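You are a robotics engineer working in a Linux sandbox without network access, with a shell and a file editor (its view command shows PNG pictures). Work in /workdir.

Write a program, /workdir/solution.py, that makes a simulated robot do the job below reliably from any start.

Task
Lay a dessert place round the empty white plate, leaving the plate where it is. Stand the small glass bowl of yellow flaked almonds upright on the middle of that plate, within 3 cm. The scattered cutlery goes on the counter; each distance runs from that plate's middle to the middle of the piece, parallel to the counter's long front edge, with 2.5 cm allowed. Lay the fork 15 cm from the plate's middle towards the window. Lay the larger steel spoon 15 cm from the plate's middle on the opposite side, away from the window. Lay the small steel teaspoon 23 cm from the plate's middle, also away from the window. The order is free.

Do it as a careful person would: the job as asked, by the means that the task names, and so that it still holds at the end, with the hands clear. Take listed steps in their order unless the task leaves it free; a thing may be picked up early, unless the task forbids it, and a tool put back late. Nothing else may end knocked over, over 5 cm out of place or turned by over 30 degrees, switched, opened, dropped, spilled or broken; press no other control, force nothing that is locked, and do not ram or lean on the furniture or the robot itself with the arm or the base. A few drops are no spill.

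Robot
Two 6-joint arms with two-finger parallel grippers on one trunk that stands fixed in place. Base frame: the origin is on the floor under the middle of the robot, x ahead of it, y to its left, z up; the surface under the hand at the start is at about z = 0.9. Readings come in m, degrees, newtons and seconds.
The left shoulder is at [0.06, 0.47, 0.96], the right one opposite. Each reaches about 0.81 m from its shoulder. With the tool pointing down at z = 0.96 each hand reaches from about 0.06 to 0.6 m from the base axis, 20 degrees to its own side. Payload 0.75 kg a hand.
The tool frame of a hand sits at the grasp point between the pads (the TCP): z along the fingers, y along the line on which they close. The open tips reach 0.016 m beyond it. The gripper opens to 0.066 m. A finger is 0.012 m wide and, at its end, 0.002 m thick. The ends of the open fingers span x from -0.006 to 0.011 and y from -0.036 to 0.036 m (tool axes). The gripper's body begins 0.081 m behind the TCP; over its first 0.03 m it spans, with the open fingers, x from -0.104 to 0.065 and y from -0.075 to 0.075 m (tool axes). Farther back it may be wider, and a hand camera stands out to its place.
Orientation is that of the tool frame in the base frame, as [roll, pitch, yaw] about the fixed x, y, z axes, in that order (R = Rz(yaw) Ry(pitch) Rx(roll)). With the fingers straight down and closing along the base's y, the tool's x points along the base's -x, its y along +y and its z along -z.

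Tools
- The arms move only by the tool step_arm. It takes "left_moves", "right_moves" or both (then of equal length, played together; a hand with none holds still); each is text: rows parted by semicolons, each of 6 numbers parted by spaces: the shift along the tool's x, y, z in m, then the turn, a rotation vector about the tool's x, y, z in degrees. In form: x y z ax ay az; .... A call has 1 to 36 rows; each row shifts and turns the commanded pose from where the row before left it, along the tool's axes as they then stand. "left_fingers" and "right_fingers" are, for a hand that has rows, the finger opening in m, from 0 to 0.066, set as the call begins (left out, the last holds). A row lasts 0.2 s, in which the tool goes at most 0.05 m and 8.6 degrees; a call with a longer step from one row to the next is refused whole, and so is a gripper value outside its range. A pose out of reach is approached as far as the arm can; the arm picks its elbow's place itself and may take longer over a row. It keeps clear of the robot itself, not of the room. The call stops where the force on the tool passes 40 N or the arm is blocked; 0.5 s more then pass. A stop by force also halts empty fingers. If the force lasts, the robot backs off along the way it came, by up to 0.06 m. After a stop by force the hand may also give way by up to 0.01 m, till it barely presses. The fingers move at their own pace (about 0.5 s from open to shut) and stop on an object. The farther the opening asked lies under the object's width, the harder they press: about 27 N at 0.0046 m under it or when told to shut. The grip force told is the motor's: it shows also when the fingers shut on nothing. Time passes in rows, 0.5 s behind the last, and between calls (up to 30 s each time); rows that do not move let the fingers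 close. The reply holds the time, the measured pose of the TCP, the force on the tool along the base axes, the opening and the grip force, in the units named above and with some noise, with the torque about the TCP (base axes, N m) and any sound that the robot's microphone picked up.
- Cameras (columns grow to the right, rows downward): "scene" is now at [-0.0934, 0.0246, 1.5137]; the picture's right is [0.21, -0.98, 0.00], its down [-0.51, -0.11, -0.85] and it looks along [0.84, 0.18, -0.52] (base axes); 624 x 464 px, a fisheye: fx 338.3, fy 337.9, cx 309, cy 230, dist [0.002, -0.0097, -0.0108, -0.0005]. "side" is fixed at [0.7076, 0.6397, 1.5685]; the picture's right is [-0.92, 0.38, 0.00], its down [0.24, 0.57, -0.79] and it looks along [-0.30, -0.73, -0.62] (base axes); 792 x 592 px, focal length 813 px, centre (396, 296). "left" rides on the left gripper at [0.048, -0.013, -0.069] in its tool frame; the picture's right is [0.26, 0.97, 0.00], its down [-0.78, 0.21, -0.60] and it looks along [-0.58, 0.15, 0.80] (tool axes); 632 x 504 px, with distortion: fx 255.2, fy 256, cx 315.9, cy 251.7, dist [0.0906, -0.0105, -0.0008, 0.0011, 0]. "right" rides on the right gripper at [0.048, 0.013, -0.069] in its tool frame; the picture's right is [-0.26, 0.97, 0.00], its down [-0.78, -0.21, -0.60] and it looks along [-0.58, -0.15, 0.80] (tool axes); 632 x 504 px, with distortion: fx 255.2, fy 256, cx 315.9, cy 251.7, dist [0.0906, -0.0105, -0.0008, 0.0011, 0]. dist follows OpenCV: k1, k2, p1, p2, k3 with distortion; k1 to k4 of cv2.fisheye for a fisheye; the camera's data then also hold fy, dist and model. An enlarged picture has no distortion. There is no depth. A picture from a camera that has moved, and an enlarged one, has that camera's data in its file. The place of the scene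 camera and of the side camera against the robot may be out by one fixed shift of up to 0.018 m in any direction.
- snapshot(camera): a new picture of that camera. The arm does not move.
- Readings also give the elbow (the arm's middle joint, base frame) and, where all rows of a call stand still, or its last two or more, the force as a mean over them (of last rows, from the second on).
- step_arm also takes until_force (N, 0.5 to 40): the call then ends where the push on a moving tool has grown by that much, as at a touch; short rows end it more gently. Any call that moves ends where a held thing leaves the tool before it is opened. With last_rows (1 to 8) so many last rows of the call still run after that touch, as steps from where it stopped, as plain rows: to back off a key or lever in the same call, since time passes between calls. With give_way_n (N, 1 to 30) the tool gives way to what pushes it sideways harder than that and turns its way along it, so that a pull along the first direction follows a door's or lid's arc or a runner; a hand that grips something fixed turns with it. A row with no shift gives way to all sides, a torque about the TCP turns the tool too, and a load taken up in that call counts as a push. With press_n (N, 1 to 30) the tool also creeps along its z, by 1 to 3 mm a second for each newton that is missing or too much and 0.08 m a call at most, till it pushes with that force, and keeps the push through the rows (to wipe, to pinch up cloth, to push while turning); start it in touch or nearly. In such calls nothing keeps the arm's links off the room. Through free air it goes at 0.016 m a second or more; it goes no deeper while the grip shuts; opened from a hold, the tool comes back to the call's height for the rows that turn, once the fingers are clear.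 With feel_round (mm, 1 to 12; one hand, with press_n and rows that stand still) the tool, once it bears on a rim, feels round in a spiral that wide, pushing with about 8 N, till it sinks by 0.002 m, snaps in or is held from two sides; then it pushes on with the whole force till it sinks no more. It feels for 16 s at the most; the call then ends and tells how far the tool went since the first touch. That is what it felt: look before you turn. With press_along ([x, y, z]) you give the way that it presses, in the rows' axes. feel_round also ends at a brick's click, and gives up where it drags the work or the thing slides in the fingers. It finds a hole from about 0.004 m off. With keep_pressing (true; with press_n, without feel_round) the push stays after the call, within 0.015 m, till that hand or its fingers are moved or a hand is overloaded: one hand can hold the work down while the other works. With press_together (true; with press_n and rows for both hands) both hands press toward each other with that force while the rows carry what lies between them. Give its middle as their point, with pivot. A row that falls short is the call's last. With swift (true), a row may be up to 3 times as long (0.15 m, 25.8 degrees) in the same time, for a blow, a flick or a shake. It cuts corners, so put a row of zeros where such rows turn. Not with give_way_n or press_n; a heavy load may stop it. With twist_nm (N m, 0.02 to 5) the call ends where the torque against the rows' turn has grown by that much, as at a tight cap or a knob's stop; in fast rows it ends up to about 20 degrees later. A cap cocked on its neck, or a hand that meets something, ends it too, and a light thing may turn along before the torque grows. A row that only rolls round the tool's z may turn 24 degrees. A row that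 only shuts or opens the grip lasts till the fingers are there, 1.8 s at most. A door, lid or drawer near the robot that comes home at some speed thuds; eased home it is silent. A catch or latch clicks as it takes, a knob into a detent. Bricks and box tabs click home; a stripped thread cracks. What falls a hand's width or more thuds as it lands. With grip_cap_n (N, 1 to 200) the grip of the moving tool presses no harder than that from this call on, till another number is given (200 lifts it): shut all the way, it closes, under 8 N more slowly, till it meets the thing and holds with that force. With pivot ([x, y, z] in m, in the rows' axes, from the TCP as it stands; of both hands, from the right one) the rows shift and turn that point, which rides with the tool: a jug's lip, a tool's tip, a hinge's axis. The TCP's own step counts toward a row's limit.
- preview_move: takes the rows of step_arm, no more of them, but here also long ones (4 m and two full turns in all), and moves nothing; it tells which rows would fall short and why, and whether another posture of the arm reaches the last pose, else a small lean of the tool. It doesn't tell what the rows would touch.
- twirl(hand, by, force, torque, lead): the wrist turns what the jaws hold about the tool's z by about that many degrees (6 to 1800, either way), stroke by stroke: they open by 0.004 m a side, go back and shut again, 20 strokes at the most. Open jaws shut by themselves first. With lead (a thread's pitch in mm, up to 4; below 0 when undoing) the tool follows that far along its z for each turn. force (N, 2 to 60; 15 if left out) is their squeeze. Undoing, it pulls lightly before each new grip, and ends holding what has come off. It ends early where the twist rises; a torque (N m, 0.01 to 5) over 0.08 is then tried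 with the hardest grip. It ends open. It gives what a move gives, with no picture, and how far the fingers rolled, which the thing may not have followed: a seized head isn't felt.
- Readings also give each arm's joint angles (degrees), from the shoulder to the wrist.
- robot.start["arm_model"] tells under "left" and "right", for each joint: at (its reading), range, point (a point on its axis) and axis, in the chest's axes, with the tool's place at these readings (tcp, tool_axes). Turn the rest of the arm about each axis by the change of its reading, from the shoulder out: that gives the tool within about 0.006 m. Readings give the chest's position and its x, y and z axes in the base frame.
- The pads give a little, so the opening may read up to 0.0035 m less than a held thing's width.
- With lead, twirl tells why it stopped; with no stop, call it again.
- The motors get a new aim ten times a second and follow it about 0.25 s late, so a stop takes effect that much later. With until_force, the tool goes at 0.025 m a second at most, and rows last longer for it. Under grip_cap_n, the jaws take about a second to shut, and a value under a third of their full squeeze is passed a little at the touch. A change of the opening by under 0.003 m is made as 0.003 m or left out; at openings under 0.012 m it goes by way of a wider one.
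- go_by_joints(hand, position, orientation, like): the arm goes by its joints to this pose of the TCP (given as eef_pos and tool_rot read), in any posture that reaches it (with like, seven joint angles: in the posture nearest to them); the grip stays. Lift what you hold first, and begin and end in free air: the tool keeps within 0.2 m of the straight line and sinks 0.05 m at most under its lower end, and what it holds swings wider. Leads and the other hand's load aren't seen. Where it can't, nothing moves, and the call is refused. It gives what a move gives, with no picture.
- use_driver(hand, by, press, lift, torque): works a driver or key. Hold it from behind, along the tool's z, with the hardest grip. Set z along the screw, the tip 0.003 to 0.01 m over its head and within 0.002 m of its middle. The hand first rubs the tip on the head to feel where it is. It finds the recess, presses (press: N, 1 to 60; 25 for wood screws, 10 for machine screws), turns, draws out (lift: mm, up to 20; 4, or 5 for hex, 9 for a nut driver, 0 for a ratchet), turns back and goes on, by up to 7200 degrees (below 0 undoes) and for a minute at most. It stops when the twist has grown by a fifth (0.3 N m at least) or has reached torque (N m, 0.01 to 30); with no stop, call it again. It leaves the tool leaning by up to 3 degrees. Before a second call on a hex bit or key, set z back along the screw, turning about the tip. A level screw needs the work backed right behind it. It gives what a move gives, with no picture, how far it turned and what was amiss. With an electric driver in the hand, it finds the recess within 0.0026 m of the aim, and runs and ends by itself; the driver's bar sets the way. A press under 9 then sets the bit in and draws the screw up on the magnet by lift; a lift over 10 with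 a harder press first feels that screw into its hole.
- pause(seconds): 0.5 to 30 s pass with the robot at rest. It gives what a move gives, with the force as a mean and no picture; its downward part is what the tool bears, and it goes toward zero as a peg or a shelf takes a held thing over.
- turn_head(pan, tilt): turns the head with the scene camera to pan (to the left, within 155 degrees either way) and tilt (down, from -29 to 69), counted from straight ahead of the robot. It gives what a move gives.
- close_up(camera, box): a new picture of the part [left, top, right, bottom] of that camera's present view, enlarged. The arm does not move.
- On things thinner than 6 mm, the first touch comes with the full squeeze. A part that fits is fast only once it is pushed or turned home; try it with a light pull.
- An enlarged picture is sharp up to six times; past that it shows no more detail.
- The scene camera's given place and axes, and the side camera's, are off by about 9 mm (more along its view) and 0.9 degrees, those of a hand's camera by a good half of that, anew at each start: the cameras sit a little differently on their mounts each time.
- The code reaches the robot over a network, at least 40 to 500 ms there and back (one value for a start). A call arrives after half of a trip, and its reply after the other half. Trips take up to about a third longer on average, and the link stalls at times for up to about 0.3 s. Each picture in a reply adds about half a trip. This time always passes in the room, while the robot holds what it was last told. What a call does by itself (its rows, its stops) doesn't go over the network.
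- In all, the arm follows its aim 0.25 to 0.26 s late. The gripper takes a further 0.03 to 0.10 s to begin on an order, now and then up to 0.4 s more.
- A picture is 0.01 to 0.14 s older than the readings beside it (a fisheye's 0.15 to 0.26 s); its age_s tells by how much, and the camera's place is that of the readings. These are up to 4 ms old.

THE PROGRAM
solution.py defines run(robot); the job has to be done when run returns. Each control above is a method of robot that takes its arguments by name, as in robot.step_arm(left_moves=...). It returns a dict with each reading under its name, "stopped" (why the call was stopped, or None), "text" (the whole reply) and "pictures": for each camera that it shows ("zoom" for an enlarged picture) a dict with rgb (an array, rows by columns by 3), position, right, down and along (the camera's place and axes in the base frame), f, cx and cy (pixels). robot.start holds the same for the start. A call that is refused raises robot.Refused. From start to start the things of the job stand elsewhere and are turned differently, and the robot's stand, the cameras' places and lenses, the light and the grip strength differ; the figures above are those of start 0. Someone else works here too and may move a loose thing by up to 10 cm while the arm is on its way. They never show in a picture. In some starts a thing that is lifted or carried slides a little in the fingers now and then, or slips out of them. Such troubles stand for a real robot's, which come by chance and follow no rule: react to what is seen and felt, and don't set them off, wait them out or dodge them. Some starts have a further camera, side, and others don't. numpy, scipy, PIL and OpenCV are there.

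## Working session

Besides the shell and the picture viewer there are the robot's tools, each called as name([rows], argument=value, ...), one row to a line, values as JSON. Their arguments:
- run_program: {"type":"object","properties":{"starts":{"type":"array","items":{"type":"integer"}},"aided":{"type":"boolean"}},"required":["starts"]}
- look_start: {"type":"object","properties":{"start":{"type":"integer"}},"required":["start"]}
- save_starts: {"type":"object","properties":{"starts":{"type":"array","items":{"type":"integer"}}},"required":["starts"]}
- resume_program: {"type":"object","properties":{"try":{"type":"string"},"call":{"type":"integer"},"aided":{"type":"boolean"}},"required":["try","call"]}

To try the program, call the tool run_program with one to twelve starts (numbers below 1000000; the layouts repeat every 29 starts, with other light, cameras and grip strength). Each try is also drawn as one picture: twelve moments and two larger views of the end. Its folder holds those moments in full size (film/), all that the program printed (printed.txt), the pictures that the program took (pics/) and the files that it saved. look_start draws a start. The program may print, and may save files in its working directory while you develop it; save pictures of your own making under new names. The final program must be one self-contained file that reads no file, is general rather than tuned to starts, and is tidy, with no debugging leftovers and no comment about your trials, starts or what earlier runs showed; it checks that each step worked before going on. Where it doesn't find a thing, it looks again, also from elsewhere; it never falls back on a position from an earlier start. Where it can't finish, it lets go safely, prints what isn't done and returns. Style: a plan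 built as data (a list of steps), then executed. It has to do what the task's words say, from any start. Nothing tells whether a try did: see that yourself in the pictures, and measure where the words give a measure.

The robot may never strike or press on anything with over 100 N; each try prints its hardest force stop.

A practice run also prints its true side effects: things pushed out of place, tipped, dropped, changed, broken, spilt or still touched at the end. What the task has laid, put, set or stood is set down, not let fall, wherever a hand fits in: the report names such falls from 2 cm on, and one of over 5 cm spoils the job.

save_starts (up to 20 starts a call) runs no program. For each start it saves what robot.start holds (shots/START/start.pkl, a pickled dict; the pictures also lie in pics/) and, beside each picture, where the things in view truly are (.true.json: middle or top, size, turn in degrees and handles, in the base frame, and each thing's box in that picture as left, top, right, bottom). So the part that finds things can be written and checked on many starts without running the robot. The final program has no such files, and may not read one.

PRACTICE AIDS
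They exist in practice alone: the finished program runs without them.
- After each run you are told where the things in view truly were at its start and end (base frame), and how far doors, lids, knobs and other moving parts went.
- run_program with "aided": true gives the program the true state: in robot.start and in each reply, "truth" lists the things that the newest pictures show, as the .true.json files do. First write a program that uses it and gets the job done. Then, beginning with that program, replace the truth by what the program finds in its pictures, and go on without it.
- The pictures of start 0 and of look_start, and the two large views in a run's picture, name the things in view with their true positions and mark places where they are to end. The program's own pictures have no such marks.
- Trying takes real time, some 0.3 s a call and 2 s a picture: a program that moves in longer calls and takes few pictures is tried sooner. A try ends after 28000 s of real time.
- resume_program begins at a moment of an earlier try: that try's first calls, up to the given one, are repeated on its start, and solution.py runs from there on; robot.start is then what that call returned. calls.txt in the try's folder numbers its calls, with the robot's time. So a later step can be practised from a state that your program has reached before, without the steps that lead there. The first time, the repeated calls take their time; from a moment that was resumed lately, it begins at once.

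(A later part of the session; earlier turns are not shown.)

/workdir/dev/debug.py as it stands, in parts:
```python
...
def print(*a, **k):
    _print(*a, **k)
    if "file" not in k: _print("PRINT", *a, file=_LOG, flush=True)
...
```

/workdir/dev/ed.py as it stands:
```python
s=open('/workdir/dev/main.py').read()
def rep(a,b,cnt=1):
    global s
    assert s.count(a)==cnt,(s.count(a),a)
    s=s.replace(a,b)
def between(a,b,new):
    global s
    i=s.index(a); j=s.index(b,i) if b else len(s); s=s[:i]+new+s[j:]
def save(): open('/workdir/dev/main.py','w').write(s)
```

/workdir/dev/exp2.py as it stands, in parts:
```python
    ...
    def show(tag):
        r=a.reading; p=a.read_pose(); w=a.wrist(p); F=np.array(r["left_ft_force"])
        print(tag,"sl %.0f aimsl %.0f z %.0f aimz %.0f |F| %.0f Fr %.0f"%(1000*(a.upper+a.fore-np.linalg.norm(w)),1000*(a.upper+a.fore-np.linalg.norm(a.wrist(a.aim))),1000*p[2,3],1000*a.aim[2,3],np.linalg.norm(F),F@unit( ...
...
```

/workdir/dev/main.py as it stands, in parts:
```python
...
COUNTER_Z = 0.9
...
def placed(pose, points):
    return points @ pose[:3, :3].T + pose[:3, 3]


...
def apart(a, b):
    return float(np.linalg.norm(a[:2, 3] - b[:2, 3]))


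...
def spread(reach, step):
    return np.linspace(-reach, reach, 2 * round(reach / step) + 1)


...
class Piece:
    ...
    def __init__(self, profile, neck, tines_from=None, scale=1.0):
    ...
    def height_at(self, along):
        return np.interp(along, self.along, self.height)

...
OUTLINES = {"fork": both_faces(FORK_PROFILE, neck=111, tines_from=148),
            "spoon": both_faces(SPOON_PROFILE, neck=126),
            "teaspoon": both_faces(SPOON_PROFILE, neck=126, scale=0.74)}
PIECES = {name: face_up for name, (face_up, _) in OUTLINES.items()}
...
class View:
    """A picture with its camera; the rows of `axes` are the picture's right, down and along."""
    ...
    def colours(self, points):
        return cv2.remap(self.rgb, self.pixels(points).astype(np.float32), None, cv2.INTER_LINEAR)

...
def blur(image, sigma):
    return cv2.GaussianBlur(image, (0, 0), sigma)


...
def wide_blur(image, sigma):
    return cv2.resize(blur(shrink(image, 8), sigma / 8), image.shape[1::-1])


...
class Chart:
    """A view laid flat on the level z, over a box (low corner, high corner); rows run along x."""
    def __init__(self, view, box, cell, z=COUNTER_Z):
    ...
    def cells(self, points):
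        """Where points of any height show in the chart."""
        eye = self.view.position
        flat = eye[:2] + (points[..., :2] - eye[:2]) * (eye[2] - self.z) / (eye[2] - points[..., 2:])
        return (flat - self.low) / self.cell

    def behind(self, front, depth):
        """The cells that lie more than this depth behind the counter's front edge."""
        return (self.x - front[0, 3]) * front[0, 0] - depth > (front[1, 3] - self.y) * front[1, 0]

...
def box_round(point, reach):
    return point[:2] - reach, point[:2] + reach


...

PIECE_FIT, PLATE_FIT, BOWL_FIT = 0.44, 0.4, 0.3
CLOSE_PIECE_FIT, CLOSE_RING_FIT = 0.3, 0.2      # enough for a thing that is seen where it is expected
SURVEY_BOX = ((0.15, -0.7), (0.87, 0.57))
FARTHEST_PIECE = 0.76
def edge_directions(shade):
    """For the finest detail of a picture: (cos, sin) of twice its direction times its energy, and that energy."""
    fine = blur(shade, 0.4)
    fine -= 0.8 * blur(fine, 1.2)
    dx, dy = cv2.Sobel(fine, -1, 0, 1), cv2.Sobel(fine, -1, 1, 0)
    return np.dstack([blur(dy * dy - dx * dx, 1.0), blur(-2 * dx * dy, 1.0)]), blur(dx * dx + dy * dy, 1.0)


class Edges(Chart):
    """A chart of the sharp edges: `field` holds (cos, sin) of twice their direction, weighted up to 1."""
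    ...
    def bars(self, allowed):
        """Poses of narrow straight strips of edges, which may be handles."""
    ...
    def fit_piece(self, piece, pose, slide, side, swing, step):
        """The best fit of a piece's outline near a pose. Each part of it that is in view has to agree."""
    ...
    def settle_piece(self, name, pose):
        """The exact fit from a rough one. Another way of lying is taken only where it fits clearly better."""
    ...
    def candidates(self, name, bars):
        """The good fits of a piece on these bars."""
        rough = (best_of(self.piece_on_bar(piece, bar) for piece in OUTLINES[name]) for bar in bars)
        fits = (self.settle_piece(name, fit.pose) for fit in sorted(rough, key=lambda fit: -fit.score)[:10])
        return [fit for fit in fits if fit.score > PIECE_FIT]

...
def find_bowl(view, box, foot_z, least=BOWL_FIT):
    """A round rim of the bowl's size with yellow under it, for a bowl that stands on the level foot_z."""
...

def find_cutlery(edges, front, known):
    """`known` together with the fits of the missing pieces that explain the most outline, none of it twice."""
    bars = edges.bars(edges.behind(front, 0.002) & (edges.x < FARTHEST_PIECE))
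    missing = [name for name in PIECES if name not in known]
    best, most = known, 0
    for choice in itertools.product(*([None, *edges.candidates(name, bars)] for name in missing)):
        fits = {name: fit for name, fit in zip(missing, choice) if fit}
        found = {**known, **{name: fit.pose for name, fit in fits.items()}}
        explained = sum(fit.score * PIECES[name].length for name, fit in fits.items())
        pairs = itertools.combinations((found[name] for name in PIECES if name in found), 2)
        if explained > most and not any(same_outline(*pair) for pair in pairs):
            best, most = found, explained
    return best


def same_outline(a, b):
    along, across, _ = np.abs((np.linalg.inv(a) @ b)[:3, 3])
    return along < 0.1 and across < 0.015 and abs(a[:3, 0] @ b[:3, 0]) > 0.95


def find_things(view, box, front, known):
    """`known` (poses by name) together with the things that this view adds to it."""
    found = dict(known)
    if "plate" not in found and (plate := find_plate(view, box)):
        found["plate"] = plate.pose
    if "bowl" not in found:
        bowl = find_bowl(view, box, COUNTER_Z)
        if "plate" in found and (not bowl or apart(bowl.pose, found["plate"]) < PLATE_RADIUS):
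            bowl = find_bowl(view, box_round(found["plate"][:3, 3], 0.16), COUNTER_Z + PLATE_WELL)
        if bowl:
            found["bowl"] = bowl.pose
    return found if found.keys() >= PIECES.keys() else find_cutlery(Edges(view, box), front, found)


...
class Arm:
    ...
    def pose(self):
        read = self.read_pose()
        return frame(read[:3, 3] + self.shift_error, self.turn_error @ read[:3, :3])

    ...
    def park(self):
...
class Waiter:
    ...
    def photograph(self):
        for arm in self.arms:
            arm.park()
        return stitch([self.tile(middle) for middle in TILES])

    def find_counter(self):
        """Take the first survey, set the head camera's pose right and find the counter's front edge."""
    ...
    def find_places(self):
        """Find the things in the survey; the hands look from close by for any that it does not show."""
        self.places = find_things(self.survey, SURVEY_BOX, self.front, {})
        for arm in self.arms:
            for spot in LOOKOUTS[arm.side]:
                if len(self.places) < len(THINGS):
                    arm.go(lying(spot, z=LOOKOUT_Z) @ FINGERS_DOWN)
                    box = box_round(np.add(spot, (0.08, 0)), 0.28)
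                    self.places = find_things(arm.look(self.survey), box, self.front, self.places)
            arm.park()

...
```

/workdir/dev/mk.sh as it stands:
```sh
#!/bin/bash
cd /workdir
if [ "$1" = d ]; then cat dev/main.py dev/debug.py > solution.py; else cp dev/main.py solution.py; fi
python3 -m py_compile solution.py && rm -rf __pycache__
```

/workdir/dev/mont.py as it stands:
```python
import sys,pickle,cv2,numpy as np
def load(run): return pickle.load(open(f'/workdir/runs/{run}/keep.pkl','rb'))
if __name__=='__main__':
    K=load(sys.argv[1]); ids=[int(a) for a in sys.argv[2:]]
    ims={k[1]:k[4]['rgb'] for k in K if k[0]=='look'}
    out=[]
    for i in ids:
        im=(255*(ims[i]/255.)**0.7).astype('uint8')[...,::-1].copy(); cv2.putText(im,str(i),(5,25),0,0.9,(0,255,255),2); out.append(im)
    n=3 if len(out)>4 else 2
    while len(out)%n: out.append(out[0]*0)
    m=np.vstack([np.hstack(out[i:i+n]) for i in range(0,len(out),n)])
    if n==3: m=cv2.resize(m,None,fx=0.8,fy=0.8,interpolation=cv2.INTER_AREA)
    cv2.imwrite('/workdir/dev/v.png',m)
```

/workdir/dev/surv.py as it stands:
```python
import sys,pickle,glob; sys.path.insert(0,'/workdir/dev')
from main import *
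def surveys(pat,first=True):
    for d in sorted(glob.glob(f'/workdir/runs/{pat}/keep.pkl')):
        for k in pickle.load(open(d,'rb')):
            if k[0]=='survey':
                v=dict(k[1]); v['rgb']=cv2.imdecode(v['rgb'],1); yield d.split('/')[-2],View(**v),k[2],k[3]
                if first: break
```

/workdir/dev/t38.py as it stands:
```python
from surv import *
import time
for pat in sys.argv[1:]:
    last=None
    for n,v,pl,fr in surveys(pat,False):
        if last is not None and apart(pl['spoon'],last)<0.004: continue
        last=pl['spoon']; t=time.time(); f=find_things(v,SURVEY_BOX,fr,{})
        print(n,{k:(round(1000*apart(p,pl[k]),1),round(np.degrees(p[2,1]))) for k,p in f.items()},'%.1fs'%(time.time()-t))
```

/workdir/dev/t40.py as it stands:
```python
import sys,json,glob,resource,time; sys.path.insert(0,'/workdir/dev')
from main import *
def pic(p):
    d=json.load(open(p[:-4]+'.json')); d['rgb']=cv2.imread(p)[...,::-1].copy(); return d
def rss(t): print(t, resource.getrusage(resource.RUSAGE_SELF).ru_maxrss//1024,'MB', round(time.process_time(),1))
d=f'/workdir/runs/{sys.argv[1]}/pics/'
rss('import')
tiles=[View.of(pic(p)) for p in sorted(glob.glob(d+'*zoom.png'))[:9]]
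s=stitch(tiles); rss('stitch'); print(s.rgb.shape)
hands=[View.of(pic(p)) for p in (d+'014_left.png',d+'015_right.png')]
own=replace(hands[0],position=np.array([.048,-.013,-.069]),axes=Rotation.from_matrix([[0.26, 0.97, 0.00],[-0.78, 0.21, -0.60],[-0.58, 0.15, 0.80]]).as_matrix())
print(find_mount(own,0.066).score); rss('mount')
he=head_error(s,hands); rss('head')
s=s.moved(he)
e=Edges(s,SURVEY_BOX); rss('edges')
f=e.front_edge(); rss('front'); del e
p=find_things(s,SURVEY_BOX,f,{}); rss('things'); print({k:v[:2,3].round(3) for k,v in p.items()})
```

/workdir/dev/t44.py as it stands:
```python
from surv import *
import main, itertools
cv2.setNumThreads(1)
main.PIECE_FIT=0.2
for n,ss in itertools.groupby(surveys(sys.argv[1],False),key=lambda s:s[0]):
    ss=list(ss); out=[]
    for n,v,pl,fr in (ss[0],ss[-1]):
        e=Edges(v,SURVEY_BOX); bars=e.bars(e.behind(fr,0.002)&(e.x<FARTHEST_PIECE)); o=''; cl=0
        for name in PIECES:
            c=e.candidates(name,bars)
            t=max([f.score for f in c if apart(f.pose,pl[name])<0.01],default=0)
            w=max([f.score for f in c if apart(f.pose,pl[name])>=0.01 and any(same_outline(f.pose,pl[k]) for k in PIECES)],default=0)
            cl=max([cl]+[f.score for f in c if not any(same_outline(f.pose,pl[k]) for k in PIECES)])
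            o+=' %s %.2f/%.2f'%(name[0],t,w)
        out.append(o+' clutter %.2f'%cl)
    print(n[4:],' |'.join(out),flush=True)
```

```bash
cd /workdir/dev; cat > t45.py <<'E'
from surv import *
from mont import load
import main
main.PIECE_FIT=0.2
n,v,pl,fr=next(surveys('019_start60'))
for k in load('019_start60'):
    if k[0]=='look':
        v=View(**k[4]); spot=k[6][:2,3]
        e=Edges(v,box_round(np.add(spot,(0.08,0)),0.28)); bars=e.bars(e.behind(fr,0.002)&(e.x<FARTHEST_PIECE)); o='';cl=0
        for name in PIECES:
            c=e.candidates(name,bars)
            t=max([f.score for f in c if apart(f.pose,pl[name])<0.01],default=0)
            w=max([f.score for f in c if apart(f.pose,pl[name])>=0.01 and any(same_outline(f.pose,pl[k]) for k in PIECES)],default=0)
            cl=max([cl]+[f.score for f in c if not any(same_outline(f.pose,pl[k]) for k in PIECES)])
            o+=' %s %.2f/%.2f'%(name[0],t,w)
        b=find_bowl(v,box_round(np.add(spot,(0.08,0)),0.28),COUNTER_Z,0.15)
        print(k[1],spot.round(2),o,'clutter %.2f'%cl, b and (round(b.score,2),b.pose[:2,3].round(3)))
ims=[]
for pat,i in (('019_start65',-1),('018_start57',-1),('018_start49',0),('019_start59',0),('019_start64',0),('018_start53',0)):
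    n,v,pl,fr=list(surveys(pat,False))[i]; p=pl['teaspoon']
    e=Edges(v,box_round(p[:3,3],0.09)); im=v.colours(np.dstack(np.broadcast_arrays(e.x,e.y,0.9)))
    im=cv2.resize((255*(im/255.)**0.7).astype('uint8')[...,::-1],None,fx=1.5,fy=1.5,interpolation=cv2.INTER_CUBIC)
    for a in e.cells(placed(p,PIECES['teaspoon'].starts))[::2]: im[int(1.5*a[0]+.75),int(1.5*a[1]+.75)]=(0,0,255)
    print(n,e.settle_piece('teaspoon',p).score,p[2,1]); ims.append(im[::-1,::-1])
cv2.imwrite('v.png',np.vstack([np.hstack(ims[:3]),np.hstack(ims[3:])]))
E
python3 t45.py
```

```text
3 [0.24 0.31]  f 0.00/0.00 s 0.00/0.00 t 0.00/0.00 clutter 0.22 None
4 [0.43 0.3 ]  f 0.00/0.00 s 0.00/0.00 t 0.00/0.00 clutter 0.33 None
5 [0.43 0.08]  f 0.69/0.34 s 0.00/0.28 t 0.00/0.51 clutter 0.34 None
6 [0.24 0.06]  f 0.29/0.00 s 0.00/0.20 t 0.00/0.29 clutter 0.32 (np.float32(0.17), array([0.4  , 0.025]))
7 [ 0.24 -0.45]  f 0.00/0.22 s 0.00/0.27 t 0.00/0.22 clutter 0.25 (np.float32(0.2), array([ 0.212, -0.627]))
8 [ 0.47 -0.43]  f 0.00/0.25 s 0.00/0.31 t 0.35/0.00 clutter 0.29 None
9 [ 0.48 -0.19]  f 0.00/0.00 s 0.00/0.27 t 0.38/0.00 clutter 0.29 (np.float32(0.46), array([ 0.733, -0.256]))
10 [ 0.25 -0.19]  f 0.00/0.41 s 0.49/0.30 t 0.50/0.38 clutter 0.25 (np.float32(0.17), array([ 0.242, -0.305]))
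019_start65 0.45095932 0.0
018_start57 0.4742958 0.0
018_start49 0.49466124 0.0
019_start59 0.508715 0.0
019_start64 0.5184715 0.0
018_start53 0.72193176 0.0
```

View /workdir/dev/v.png

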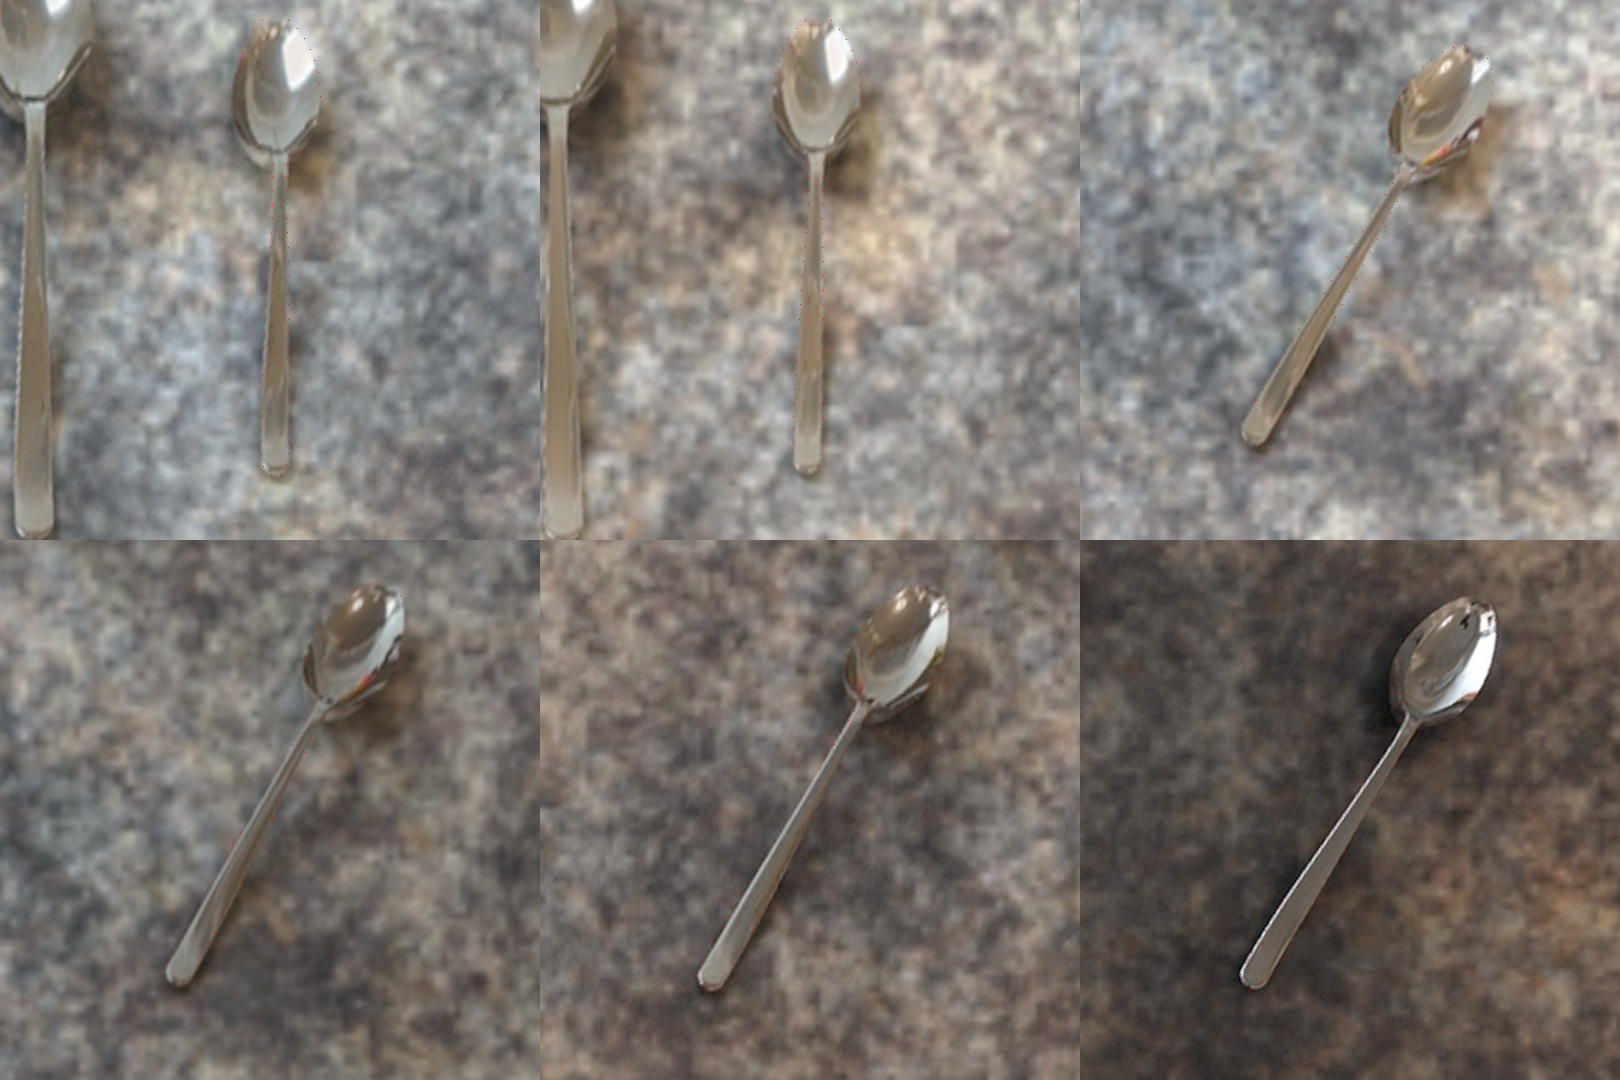

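```bash
cd /workdir/dev; cat > t46.py <<'E'
from surv import *
import main, itertools
cv2.setNumThreads(1)
main.PIECE_FIT=0.25
R=[]
for pat in sys.argv[2:]:
  for n,ss in itertools.groupby(surveys(pat,False),key=lambda s:s[0]):
    ss=list(ss)
    for i in sorted({0,len(ss)-1}):
        n,v,pl,fr=ss[i]
        e=Edges(v,SURVEY_BOX); bars=e.bars(e.behind(fr,0.002)&(e.x<FARTHEST_PIECE))
        R.append((n,i,[(name,f.score,f.pose) for name in PIECES for f in e.candidates(name,bars)]))
pickle.dump(R,open(sys.argv[1],'wb'))
E
(python3 t46.py /tmp/c1.pkl '018*' '015*' > /tmp/a.txt 2>&1 &  python3 t46.py /tmp/c2.pkl '019*' '016*' > /tmp/b.txt 2>&1; wait); cat /tmp/a.txt /tmp/b.txt; ls -la /tmp/c?.pkl
```

```text
-rw-r--r-- 1 agent agent 136319 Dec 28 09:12 /tmp/c1.pkl
-rw-r--r-- 1 agent agent 141041 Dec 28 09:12 /tmp/c2.pkl
```

```bash
cd /workdir/dev; cat > t47.py <<'E'
from surv import *
import itertools
R=pickle.load(open('/tmp/c1.pkl','rb'))+pickle.load(open('/tmp/c2.pkl','rb'))
rows=[]; thumbs=[]
for n,rs in itertools.groupby(R,key=lambda r:r[0]):
    ss=list(surveys(n,False))
    for _,i,cands in rs:
        _,v,pl,fr=ss[i]; e=Edges(v,SURVEY_BOX)
        _,energy=edge_directions(e.shade); le=np.log(energy+1e-4); rel=le-wide_blur(le,24)
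        mag=np.hypot(*np.moveaxis(blur(e.field,3),-1,0))
        for name,s,p in cands:
            if name in pl and apart(p,pl[name])<0.004: lab=1
            elif any(same_outline(p,pl[k]) for k in PIECES): continue
            else: lab=0
            pc=PIECES[name]; al=np.linspace(-.5,.5,40)*pc.length; hw=np.interp(al,pc.along,pc.half_width)
            pts=np.vstack([np.column_stack([al,sd*(hw+d),pc.height_at(al)]) for sd in (1,-1) for d in (0.005,0.008,0.011,0.014)]+
                          [np.array([(sd*(pc.length/2+d),y,0.005) for sd in (1,-1) for d in (0.005,0.008,0.011,0.014) for y in spread(0.01,0.004)])])
            at=e.cells(placed(p,pts)).T
            m=ndimage.map_coordinates(mag,at,order=1); r=ndimage.map_coordinates(le,at,order=1)
            rows.append((lab,s,m.mean(),np.percentile(m,85),r.mean()-np.median(le[e.seen]),*p[:2,3],list(PIECES).index(name)))
            if lab==0 and s>0.385:
                c=Chart(v,box_round(p[:3,3],0.1),0.001); im=(255*(v.colours(np.dstack(np.broadcast_arrays(c.x,c.y,0.9)))/255.)**0.7).astype('uint8')[...,::-1].copy()
                for a in c.cells(placed(p,pc.starts))[::2]: im[int(a[0]+.5),int(a[1]+.5)]=(0,0,255)
                thumbs.append(im[::-1,::-1])
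rows=np.array(rows); np.save('/tmp/rows.npy',rows)
np.set_printoptions(precision=2,suppress=True,linewidth=200)
T,F=rows[rows[:,0]==1],rows[rows[:,0]==0]
print(len(T),len(F))
for c in (1,2,3,4): print(c,np.percentile(T[:,c],[0,1,5,50,95,99,100]),np.percentile(F[:,c],[0,1,5,50,95,99,100]))
for c,k in ((2,1),(2,2),(3,0.5),(3,1),(4,0.1),(4,0.2)): print(c,k,np.sort(T[:,1]-k*T[:,c])[:6],np.sort(F[:,1]-k*F[:,c])[-6:])
thumbs=thumbs[:12]; thumbs+= [thumbs[0]*0]*(12-len(thumbs))
cv2.imwrite('v.png',np.vstack([np.hstack(thumbs[:6]),np.hstack(thumbs[6:])]))
E
python3 t47.py
```

```text
254 757
1 [0.26 0.27 0.51 0.64 0.74 0.75 0.75] [0.25 0.25 0.25 0.28 0.37 0.4  0.44]
2 [0.1  0.12 0.12 0.15 0.19 0.21 0.22] [0.07 0.11 0.14 0.22 0.28 0.29 0.3 ]
3 [0.16 0.18 0.19 0.24 0.3  0.36 0.38] [0.15 0.2  0.25 0.38 0.51 0.56 0.63]
4 [-0.2  -0.19 -0.06  0.23  0.54  0.74  0.99] [-1.55 -1.03 -0.77  0.53  1.9   2.57  2.81]
2 1 [0.03 0.05 0.05 0.07 0.09 0.12] [0.25 0.25 0.26 0.27 0.28 0.28]
2 2 [-0.19 -0.18 -0.16 -0.14 -0.12 -0.06] [0.13 0.13 0.13 0.14 0.16 0.16]
3 0.5 [0.07 0.08 0.08 0.1  0.14 0.16] [0.26 0.27 0.27 0.28 0.29 0.29]
3 1 [-0.12 -0.11 -0.1  -0.08 -0.01  0.02] [0.14 0.14 0.15 0.15 0.16 0.19]
4 0.1 [0.19 0.2  0.2  0.2  0.22 0.22] [0.45 0.45 0.45 0.45 0.46 0.47]
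4 0.2 [0.1  0.11 0.13 0.14 0.15 0.15] [0.53 0.53 0.54 0.54 0.62 0.62]
```

View /workdir/dev/v.png

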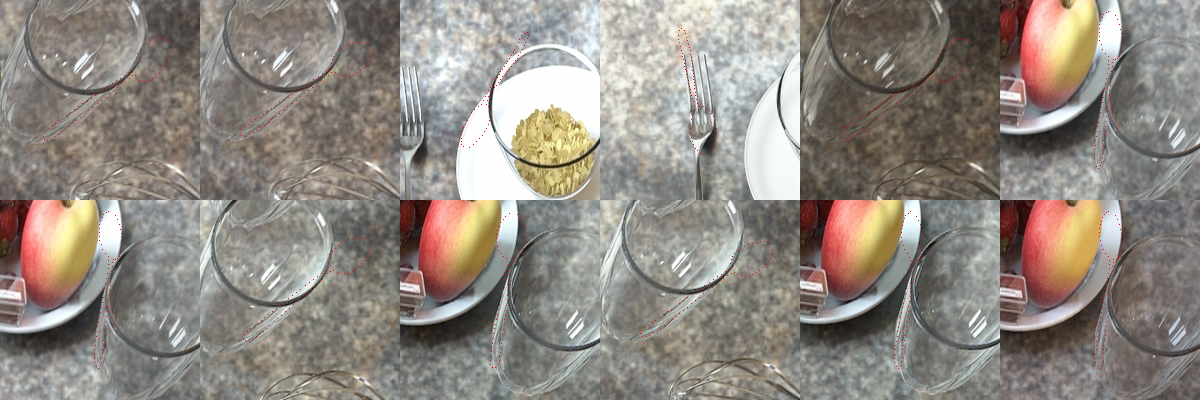

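```bash
cd /workdir/dev; python3 - <<'E'
import numpy as np
np.set_printoptions(precision=2,suppress=True,linewidth=200)
rows=np.load('/tmp/rows.npy')
T,F=rows[(rows[:,0]==1)&(rows[:,1]>0.42)],rows[rows[:,0]==0]
print(rows[(rows[:,0]==1)&(rows[:,1]<0.52)])
for c in (1,2,3,4): print(c,np.percentile(T[:,c],[0,1,5,50,95,99,100]),np.percentile(F[:,c],[0,1,5,50,95,99,100]))
for c,k in ((2,1),(2,2),(3,0.5),(3,1)): print(c,k,np.sort(T[:,1]-k*T[:,c])[:6],np.sort(F[:,1]-k*F[:,c])[-6:])
for c,z,k in ((2,0.15,1),(2,0.15,2),(3,0.25,0.5),(3,0.25,1)):
    g=lambda A:A[:,1]-k*np.maximum(A[:,c]-z,0); print(c,z,k,np.sort(g(T))[:6],np.sort(g(F))[-6:])
print(F[np.argsort(F[:,1]-np.maximum(F[:,3]-.25,0))[-10:]])
E
```

```text
[[ 1.    0.49  0.16  0.24  0.05  0.54 -0.4   2.  ]
 [ 1.    0.26  0.22  0.38  0.62  0.54  0.23  0.  ]
 [ 1.    0.48  0.16  0.26  0.02  0.57 -0.12  2.  ]
 [ 1.    0.51  0.15  0.24  0.24  0.56 -0.31  2.  ]
 [ 1.    0.51  0.13  0.2   0.22  0.5  -0.23  2.  ]
 [ 1.    0.51  0.11  0.18  0.43  0.55 -0.3   2.  ]
 [ 1.    0.3   0.18  0.28  0.99  0.28 -0.05  0.  ]
 [ 1.    0.52  0.16  0.25  0.16  0.56 -0.11  1.  ]
 [ 1.    0.45  0.15  0.23 -0.04  0.55 -0.19  2.  ]
 [ 1.    0.43  0.12  0.18  0.35  0.55 -0.3   2.  ]
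 [ 1.    0.45  0.14  0.22  0.04  0.57 -0.1   1.  ]
 [ 1.    0.27  0.21  0.37  0.69  0.57  0.23  0.  ]
 [ 1.    0.49  0.14  0.23  0.18  0.56 -0.17  2.  ]
 [ 1.    0.3   0.21  0.31  0.77  0.29  0.16  0.  ]
 [ 1.    0.27  0.22  0.38  0.78  0.52  0.21  0.  ]
 [ 1.    0.28  0.21  0.36  0.62  0.6   0.22  0.  ]]
1 [0.43 0.47 0.53 0.64 0.74 0.75 0.75] [0.25 0.25 0.25 0.28 0.37 0.4  0.44]
2 [0.1  0.12 0.12 0.15 0.19 0.19 0.2 ] [0.07 0.11 0.14 0.22 0.28 0.29 0.3 ]
3 [0.16 0.18 0.19 0.24 0.29 0.31 0.32] [0.15 0.2  0.25 0.38 0.51 0.56 0.63]
4 [-0.2  -0.19 -0.07  0.22  0.49  0.61  0.71] [-1.55 -1.03 -0.77  0.53  1.9   2.57  2.81]
2 1 [0.31 0.31 0.32 0.33 0.34 0.35] [0.25 0.25 0.26 0.27 0.28 0.28]
2 2 [0.16 0.17 0.17 0.18 0.19 0.19] [0.13 0.13 0.13 0.14 0.16 0.16]
3 0.5 [0.34 0.34 0.34 0.35 0.37 0.38] [0.26 0.27 0.27 0.28 0.29 0.29]
3 1 [0.23 0.23 0.23 0.25 0.25 0.26] [0.14 0.14 0.15 0.15 0.16 0.19]
2 0.15 1 [0.43 0.45 0.45 0.48 0.49 0.49] [0.39 0.39 0.4  0.4  0.41 0.42]
2 0.15 2 [0.43 0.45 0.45 0.47 0.48 0.49] [0.39 0.39 0.4  0.4  0.41 0.42]
3 0.25 0.5 [0.43 0.45 0.45 0.48 0.49 0.49] [0.39 0.39 0.39 0.39 0.41 0.41]
3 0.25 1 [0.43 0.45 0.45 0.48 0.49 0.49] [0.38 0.38 0.39 0.39 0.4  0.41]
[[ 0.    0.37  0.14  0.25  1.84  0.72 -0.66  2.  ]
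 [ 0.    0.37  0.13  0.24  1.9   0.72 -0.66  2.  ]
 [ 0.    0.37  0.12  0.25  1.67  0.71 -0.65  2.  ]
 [ 0.    0.38  0.14  0.24  1.5   0.71 -0.65  2.  ]
 [ 0.    0.4   0.15  0.28  1.35  0.71 -0.65  2.  ]
 [ 0.    0.39  0.14  0.25  1.49  0.71 -0.65  2.  ]
 [ 0.    0.4   0.14  0.26  1.91  0.72 -0.66  2.  ]
 [ 0.    0.39  0.11  0.2   1.66  0.72 -0.65  2.  ]
 [ 0.    0.41  0.15  0.26  1.38  0.71 -0.65  2.  ]
 [ 0.    0.42  0.14  0.26  1.14  0.72 -0.65  2.  ]]
```

```bash
cd /workdir/dev; cat > t48.py <<'E'
from surv import *
import itertools,main,os
R=pickle.load(open('/tmp/c1.pkl','rb'))+pickle.load(open('/tmp/c2.pkl','rb'))
if not os.path.exists('/tmp/hard.pkl'):
    H=[]
    for n,rs in itertools.groupby(R,key=lambda r:r[0]):
        ss=list(surveys(n,False))
        for _,i,cands in rs:
            _,v,pl,fr=ss[i]; sel=[]; seen=[]
            for name,s,p in sorted(cands,key=lambda c:-c[1]):
                if name in pl and apart(p,pl[name])<0.004 and p[:3,0]@pl[name][:3,0]>0.9:
                    if s<0.56 and name not in seen: sel.append((1,name,s,p))
                    seen.append(name)
                elif not any(same_outline(p,pl[k]) for k in PIECES) and s>0.375: sel.append((0,name,s,p))
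            if sel:
                d=dict(vars(v)); d['rgb']=cv2.imencode('.png',v.rgb)[1]; H.append((n,d,sel))
    pickle.dump(H,open('/tmp/hard.pkl','wb'))
H=pickle.load(open('/tmp/hard.pkl','rb'))
def make(v,box,k,s0,hp,s1=1.0):
    e=Edges.__new__(Edges); Chart.__init__(e,v,box,0.0005)
    rgb=np.log(v.colours(np.dstack(np.broadcast_arrays(e.x,e.y,0.9))).astype(np.float32)+12)
    f=0;en=0
    for im,w in ((e.shade,1),(blur(rgb[...,0]-rgb[...,2],0.6),k)):
        fine=blur(im,s0); fine-=0.8*blur(fine,hp)
        dx,dy=w*cv2.Sobel(fine,-1,0,1),w*cv2.Sobel(fine,-1,1,0)
        f=f+np.dstack([blur(dy*dy-dx*dx,s1),blur(-2*dx*dy,s1)]); en=en+blur(dx*dx+dy*dy,s1)
    usual=np.exp(wide_blur(np.log(en+1e-4),24)); f*=(e.seen/(en+usual))[...,None]; f-=wide_blur(f,48); f*=e.seen[...,None]; e.field=f.astype(np.float32)
    return e
np.set_printoptions(precision=2,suppress=True,linewidth=200)
V=[(View(**{**d,'rgb':cv2.imdecode(d['rgb'],1)}),sel) for n,d,sel in H]
for par in eval(sys.argv[1]):
    out={0:[],1:[]}
    for v,sel in V:
        for lab,name,s,p in sel:
            e=make(v,box_round(p[:3,3],0.14),*par)
            out[lab].append(max(e.fit_piece(pc,p,0.0015,0.001,0.015,0.0004).score for pc in OUTLINES[name]))
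    print(par,np.sort(out[1])[:8],round(np.mean(out[1]),3),np.sort(out[0])[-8:],round(np.mean(out[0]),3),flush=True)
E
python3 t48.py '[(0,.4,1.2),(1,.4,1.2),(2,.4,1.2),(4,.4,1.2),(2,.4,2),(0,.4,2),(0,.4,1.2,1.5)]'
```

```text
(0, 0.4, 1.2) [0.43 0.45 0.45 0.48 0.49 0.5  0.5  0.51] 0.522 [0.39 0.4  0.4  0.41 0.41 0.41 0.44 0.44] 0.332
(1, 0.4, 1.2) [0.45 0.46 0.48 0.49 0.52 0.53 0.53 0.53] 0.537 [0.39 0.39 0.4  0.4  0.4  0.41 0.43 0.43] 0.327
(2, 0.4, 1.2) [0.47 0.47 0.49 0.51 0.53 0.53 0.54 0.55] 0.547 [0.38 0.38 0.39 0.39 0.41 0.41 0.41 0.42] 0.32
(4, 0.4, 1.2) [0.46 0.48 0.48 0.51 0.52 0.52 0.53 0.53] 0.544 [0.37 0.37 0.37 0.38 0.39 0.39 0.39 0.42] 0.307
(2, 0.4, 2) [0.47 0.47 0.49 0.51 0.52 0.53 0.54 0.54] 0.545 [0.39 0.39 0.4  0.4  0.41 0.41 0.42 0.42] 0.325
(0, 0.4, 2) [0.43 0.45 0.46 0.47 0.49 0.49 0.5  0.51] 0.523 [0.4  0.41 0.41 0.41 0.41 0.42 0.44 0.45] 0.337
(0, 0.4, 1.2, 1.5) [0.43 0.43 0.43 0.45 0.48 0.48 0.48 0.5 ] 0.507 [0.4  0.4  0.4  0.41 0.41 0.41 0.43 0.44] 0.327
```

```bash
cd /workdir/dev; cat > t49.py <<'E'
from surv import *
import itertools
R=pickle.load(open('/tmp/c1.pkl','rb'))+pickle.load(open('/tmp/c2.pkl','rb'))
res={}
for n,rs in itertools.groupby(R,key=lambda r:r[0]):
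    ss=[k for k in pickle.load(open(f'/workdir/runs/{n}/keep.pkl','rb')) if k[0]=='survey']
    for _,i,cands in rs:
        pl=ss[i][2]
        for thr,off in ((0.44,0),(0.34,0),(0.34,0.25)):
            good=bad=0; bd=None
            for ch in itertools.product(*([None]+[c for c in cands if c[0]==nm and c[1]>thr] for nm in PIECES)):
                f=[c for c in ch if c]
                if any(same_outline(a[2],b[2]) for a,b in itertools.combinations(f,2)): continue
                ex=sum((c[1]-off)*PIECES[c[0]].length for c in f)
                if all(apart(c[2],pl[c[0]])<0.02 and c[2][:3,0]@pl[c[0]][:3,0]>0.9 for c in f): good=max(good,ex)
                elif ex>bad: bad=ex; bd=[(c[0],round(float(c[1]),2),round(apart(c[2],pl[c[0]]),2)) for c in f]
            res.setdefault((thr,off),[]).append((round(1000*(good-bad)),n,i,bd))
for k,v in res.items():
    print(k)
    for r in sorted(v,key=lambda r:r[0])[:6]: print('  ',r)
E
python3 t49.py
```

```text
(0.44, 0)
   (21, '015_start3', 0, [('fork', 0.67, 0.0), ('spoon', 0.63, 0.0), ('teaspoon', 0.44, 0.25)])
   (58, '016_start35', 0, [('spoon', 0.52, 0.0), ('teaspoon', 0.52, 0.55)])
   (97, '016_start35', 7, [('fork', 0.59, 0.0), ('teaspoon', 0.44, 0.08)])
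   (112, '016_start38', 5, [('fork', 0.67, 0.0), ('teaspoon', 0.49, 0.08)])
   (114, '019_start61', 6, [('fork', 0.66, 0.0), ('teaspoon', 0.5, 0.08)])
   (115, '019_start62', 0, [('spoon', 0.55, 0.0), ('teaspoon', 0.49, 0.47)])
(0.34, 0)
   (13, '019_start65', 4, [('fork', 0.6, 0.0), ('spoon', 0.52, 0.0), ('teaspoon', 0.36, 0.31)])
   (14, '019_start59', 0, [('fork', 0.69, 0.0), ('spoon', 0.64, 0.0), ('teaspoon', 0.41, 0.2)])
   (15, '018_start57', 5, [('fork', 0.64, 0.0), ('spoon', 0.55, 0.0), ('teaspoon', 0.38, 0.32)])
   (17, '019_start61', 0, [('fork', 0.66, 0.0), ('spoon', 0.58, 0.0), ('teaspoon', 0.38, 0.24)])
   (19, '018_start50', 0, [('fork', 0.69, 0.0), ('spoon', 0.59, 0.0), ('teaspoon', 0.4, 0.39)])
   (20, '019_start61', 6, [('fork', 0.66, 0.0), ('spoon', 0.58, 0.0), ('teaspoon', 0.39, 0.38)])
(0.34, 0.25)
   (13, '019_start65', 4, [('fork', 0.6, 0.0), ('spoon', 0.52, 0.0), ('teaspoon', 0.36, 0.31)])
   (14, '019_start59', 0, [('fork', 0.69, 0.0), ('spoon', 0.64, 0.0), ('teaspoon', 0.41, 0.2)])
   (15, '018_start57', 5, [('fork', 0.64, 0.0), ('spoon', 0.55, 0.0), ('teaspoon', 0.38, 0.32)])
   (17, '019_start61', 0, [('fork', 0.66, 0.0), ('spoon', 0.58, 0.0), ('teaspoon', 0.38, 0.24)])
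   (19, '018_start50', 0, [('fork', 0.69, 0.0), ('spoon', 0.59, 0.0), ('teaspoon', 0.4, 0.39)])
   (20, '019_start61', 6, [('fork', 0.66, 0.0), ('spoon', 0.58, 0.0), ('teaspoon', 0.39, 0.38)])
```

```bash
cd /workdir/dev; cat > e1.py <<'E'
from ed import *
rep("PIECE_FIT, PLATE_FIT, BOWL_FIT = 0.44, 0.4, 0.3\n","PIECE_FIT, PLATE_FIT, BOWL_FIT = 0.44, 0.4, 0.3\nFAINT_PIECE_FIT = 0.35      # steel that is as bright as the counter round it\n")
rep('''        """The good fits of a piece on these bars."""''','''        """The possible fits of a piece on these bars."""''')
rep("if fit.score > PIECE_FIT]","if fit.score > FAINT_PIECE_FIT]")
between("def find_cutlery(","def same_outline(",'''def find_cutlery(edges, front, known):
    """The fits of the pieces that are not yet known, chosen to explain the most outline and none of it twice."""
    bars = edges.bars(edges.behind(front, 0.002) & (edges.x < FARTHEST_PIECE))
    missing, taken = [name for name in PIECES if name not in known], [known[name] for name in PIECES if name in known]
    best, most = {}, 0
    for choice in itertools.product(*([None, *edges.candidates(name, bars)] for name in missing)):
        fits = {name: fit for name, fit in zip(missing, choice) if fit}
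        explained = sum(fit.score * PIECES[name].length for name, fit in fits.items())
        pairs = itertools.combinations(taken + [fit.pose for fit in fits.values()], 2)
        if explained > most and not any(same_outline(*pair) for pair in pairs):
            best, most = fits, explained
    return best


''')
rep("def find_things(view, box, front, known):","def find_things(view, box, front, known, least=PIECE_FIT):")
rep('''    return found if found.keys() >= PIECES.keys() else find_cutlery(Edges(view, box), front, found)
''','''    if not found.keys() >= PIECES.keys():
        pieces = find_cutlery(Edges(view, box), front, found)
        found.update({name: fit.pose for name, fit in pieces.items() if fit.score > least})
    return found
''')
rep('''        """Find the things in the survey; the hands look from close by for any that it does not show."""''','''        """Find the things in the survey; the hands look from close by for any that it does not show clearly."""''')
rep('''            arm.park()

    def plate_shift''','''            arm.park()
        self.places = find_things(self.survey, SURVEY_BOX, self.front, self.places, FAINT_PIECE_FIT)

    def plate_shift''')
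save()
E
PYTHONPATH=. python3 e1.py; python3 t40.py 016_start32 | tail -2; python3 t38.py 019_start60 016_start35; ./mk.sh d
```

```text
things 265 MB 15.9
{'plate': array([0.548, 0.263]), 'bowl': array([ 0.684, -0.108]), 'fork': array([0.353, 0.291]), 'spoon': array([0.316, 0.041]), 'teaspoon': array([ 0.493, -0.233])}Traceback (most recent call last):
  File "/workdir/dev/t38.py", line 8, in <module>
    print(n,{k:(round(1000*apart(p,pl[k]),1),round(np.degrees(p[2,1]))) for k,p in f.items()},'%.1fs'%(time.time()-t))
                                   ~~^^^
KeyError: 'plate'
```

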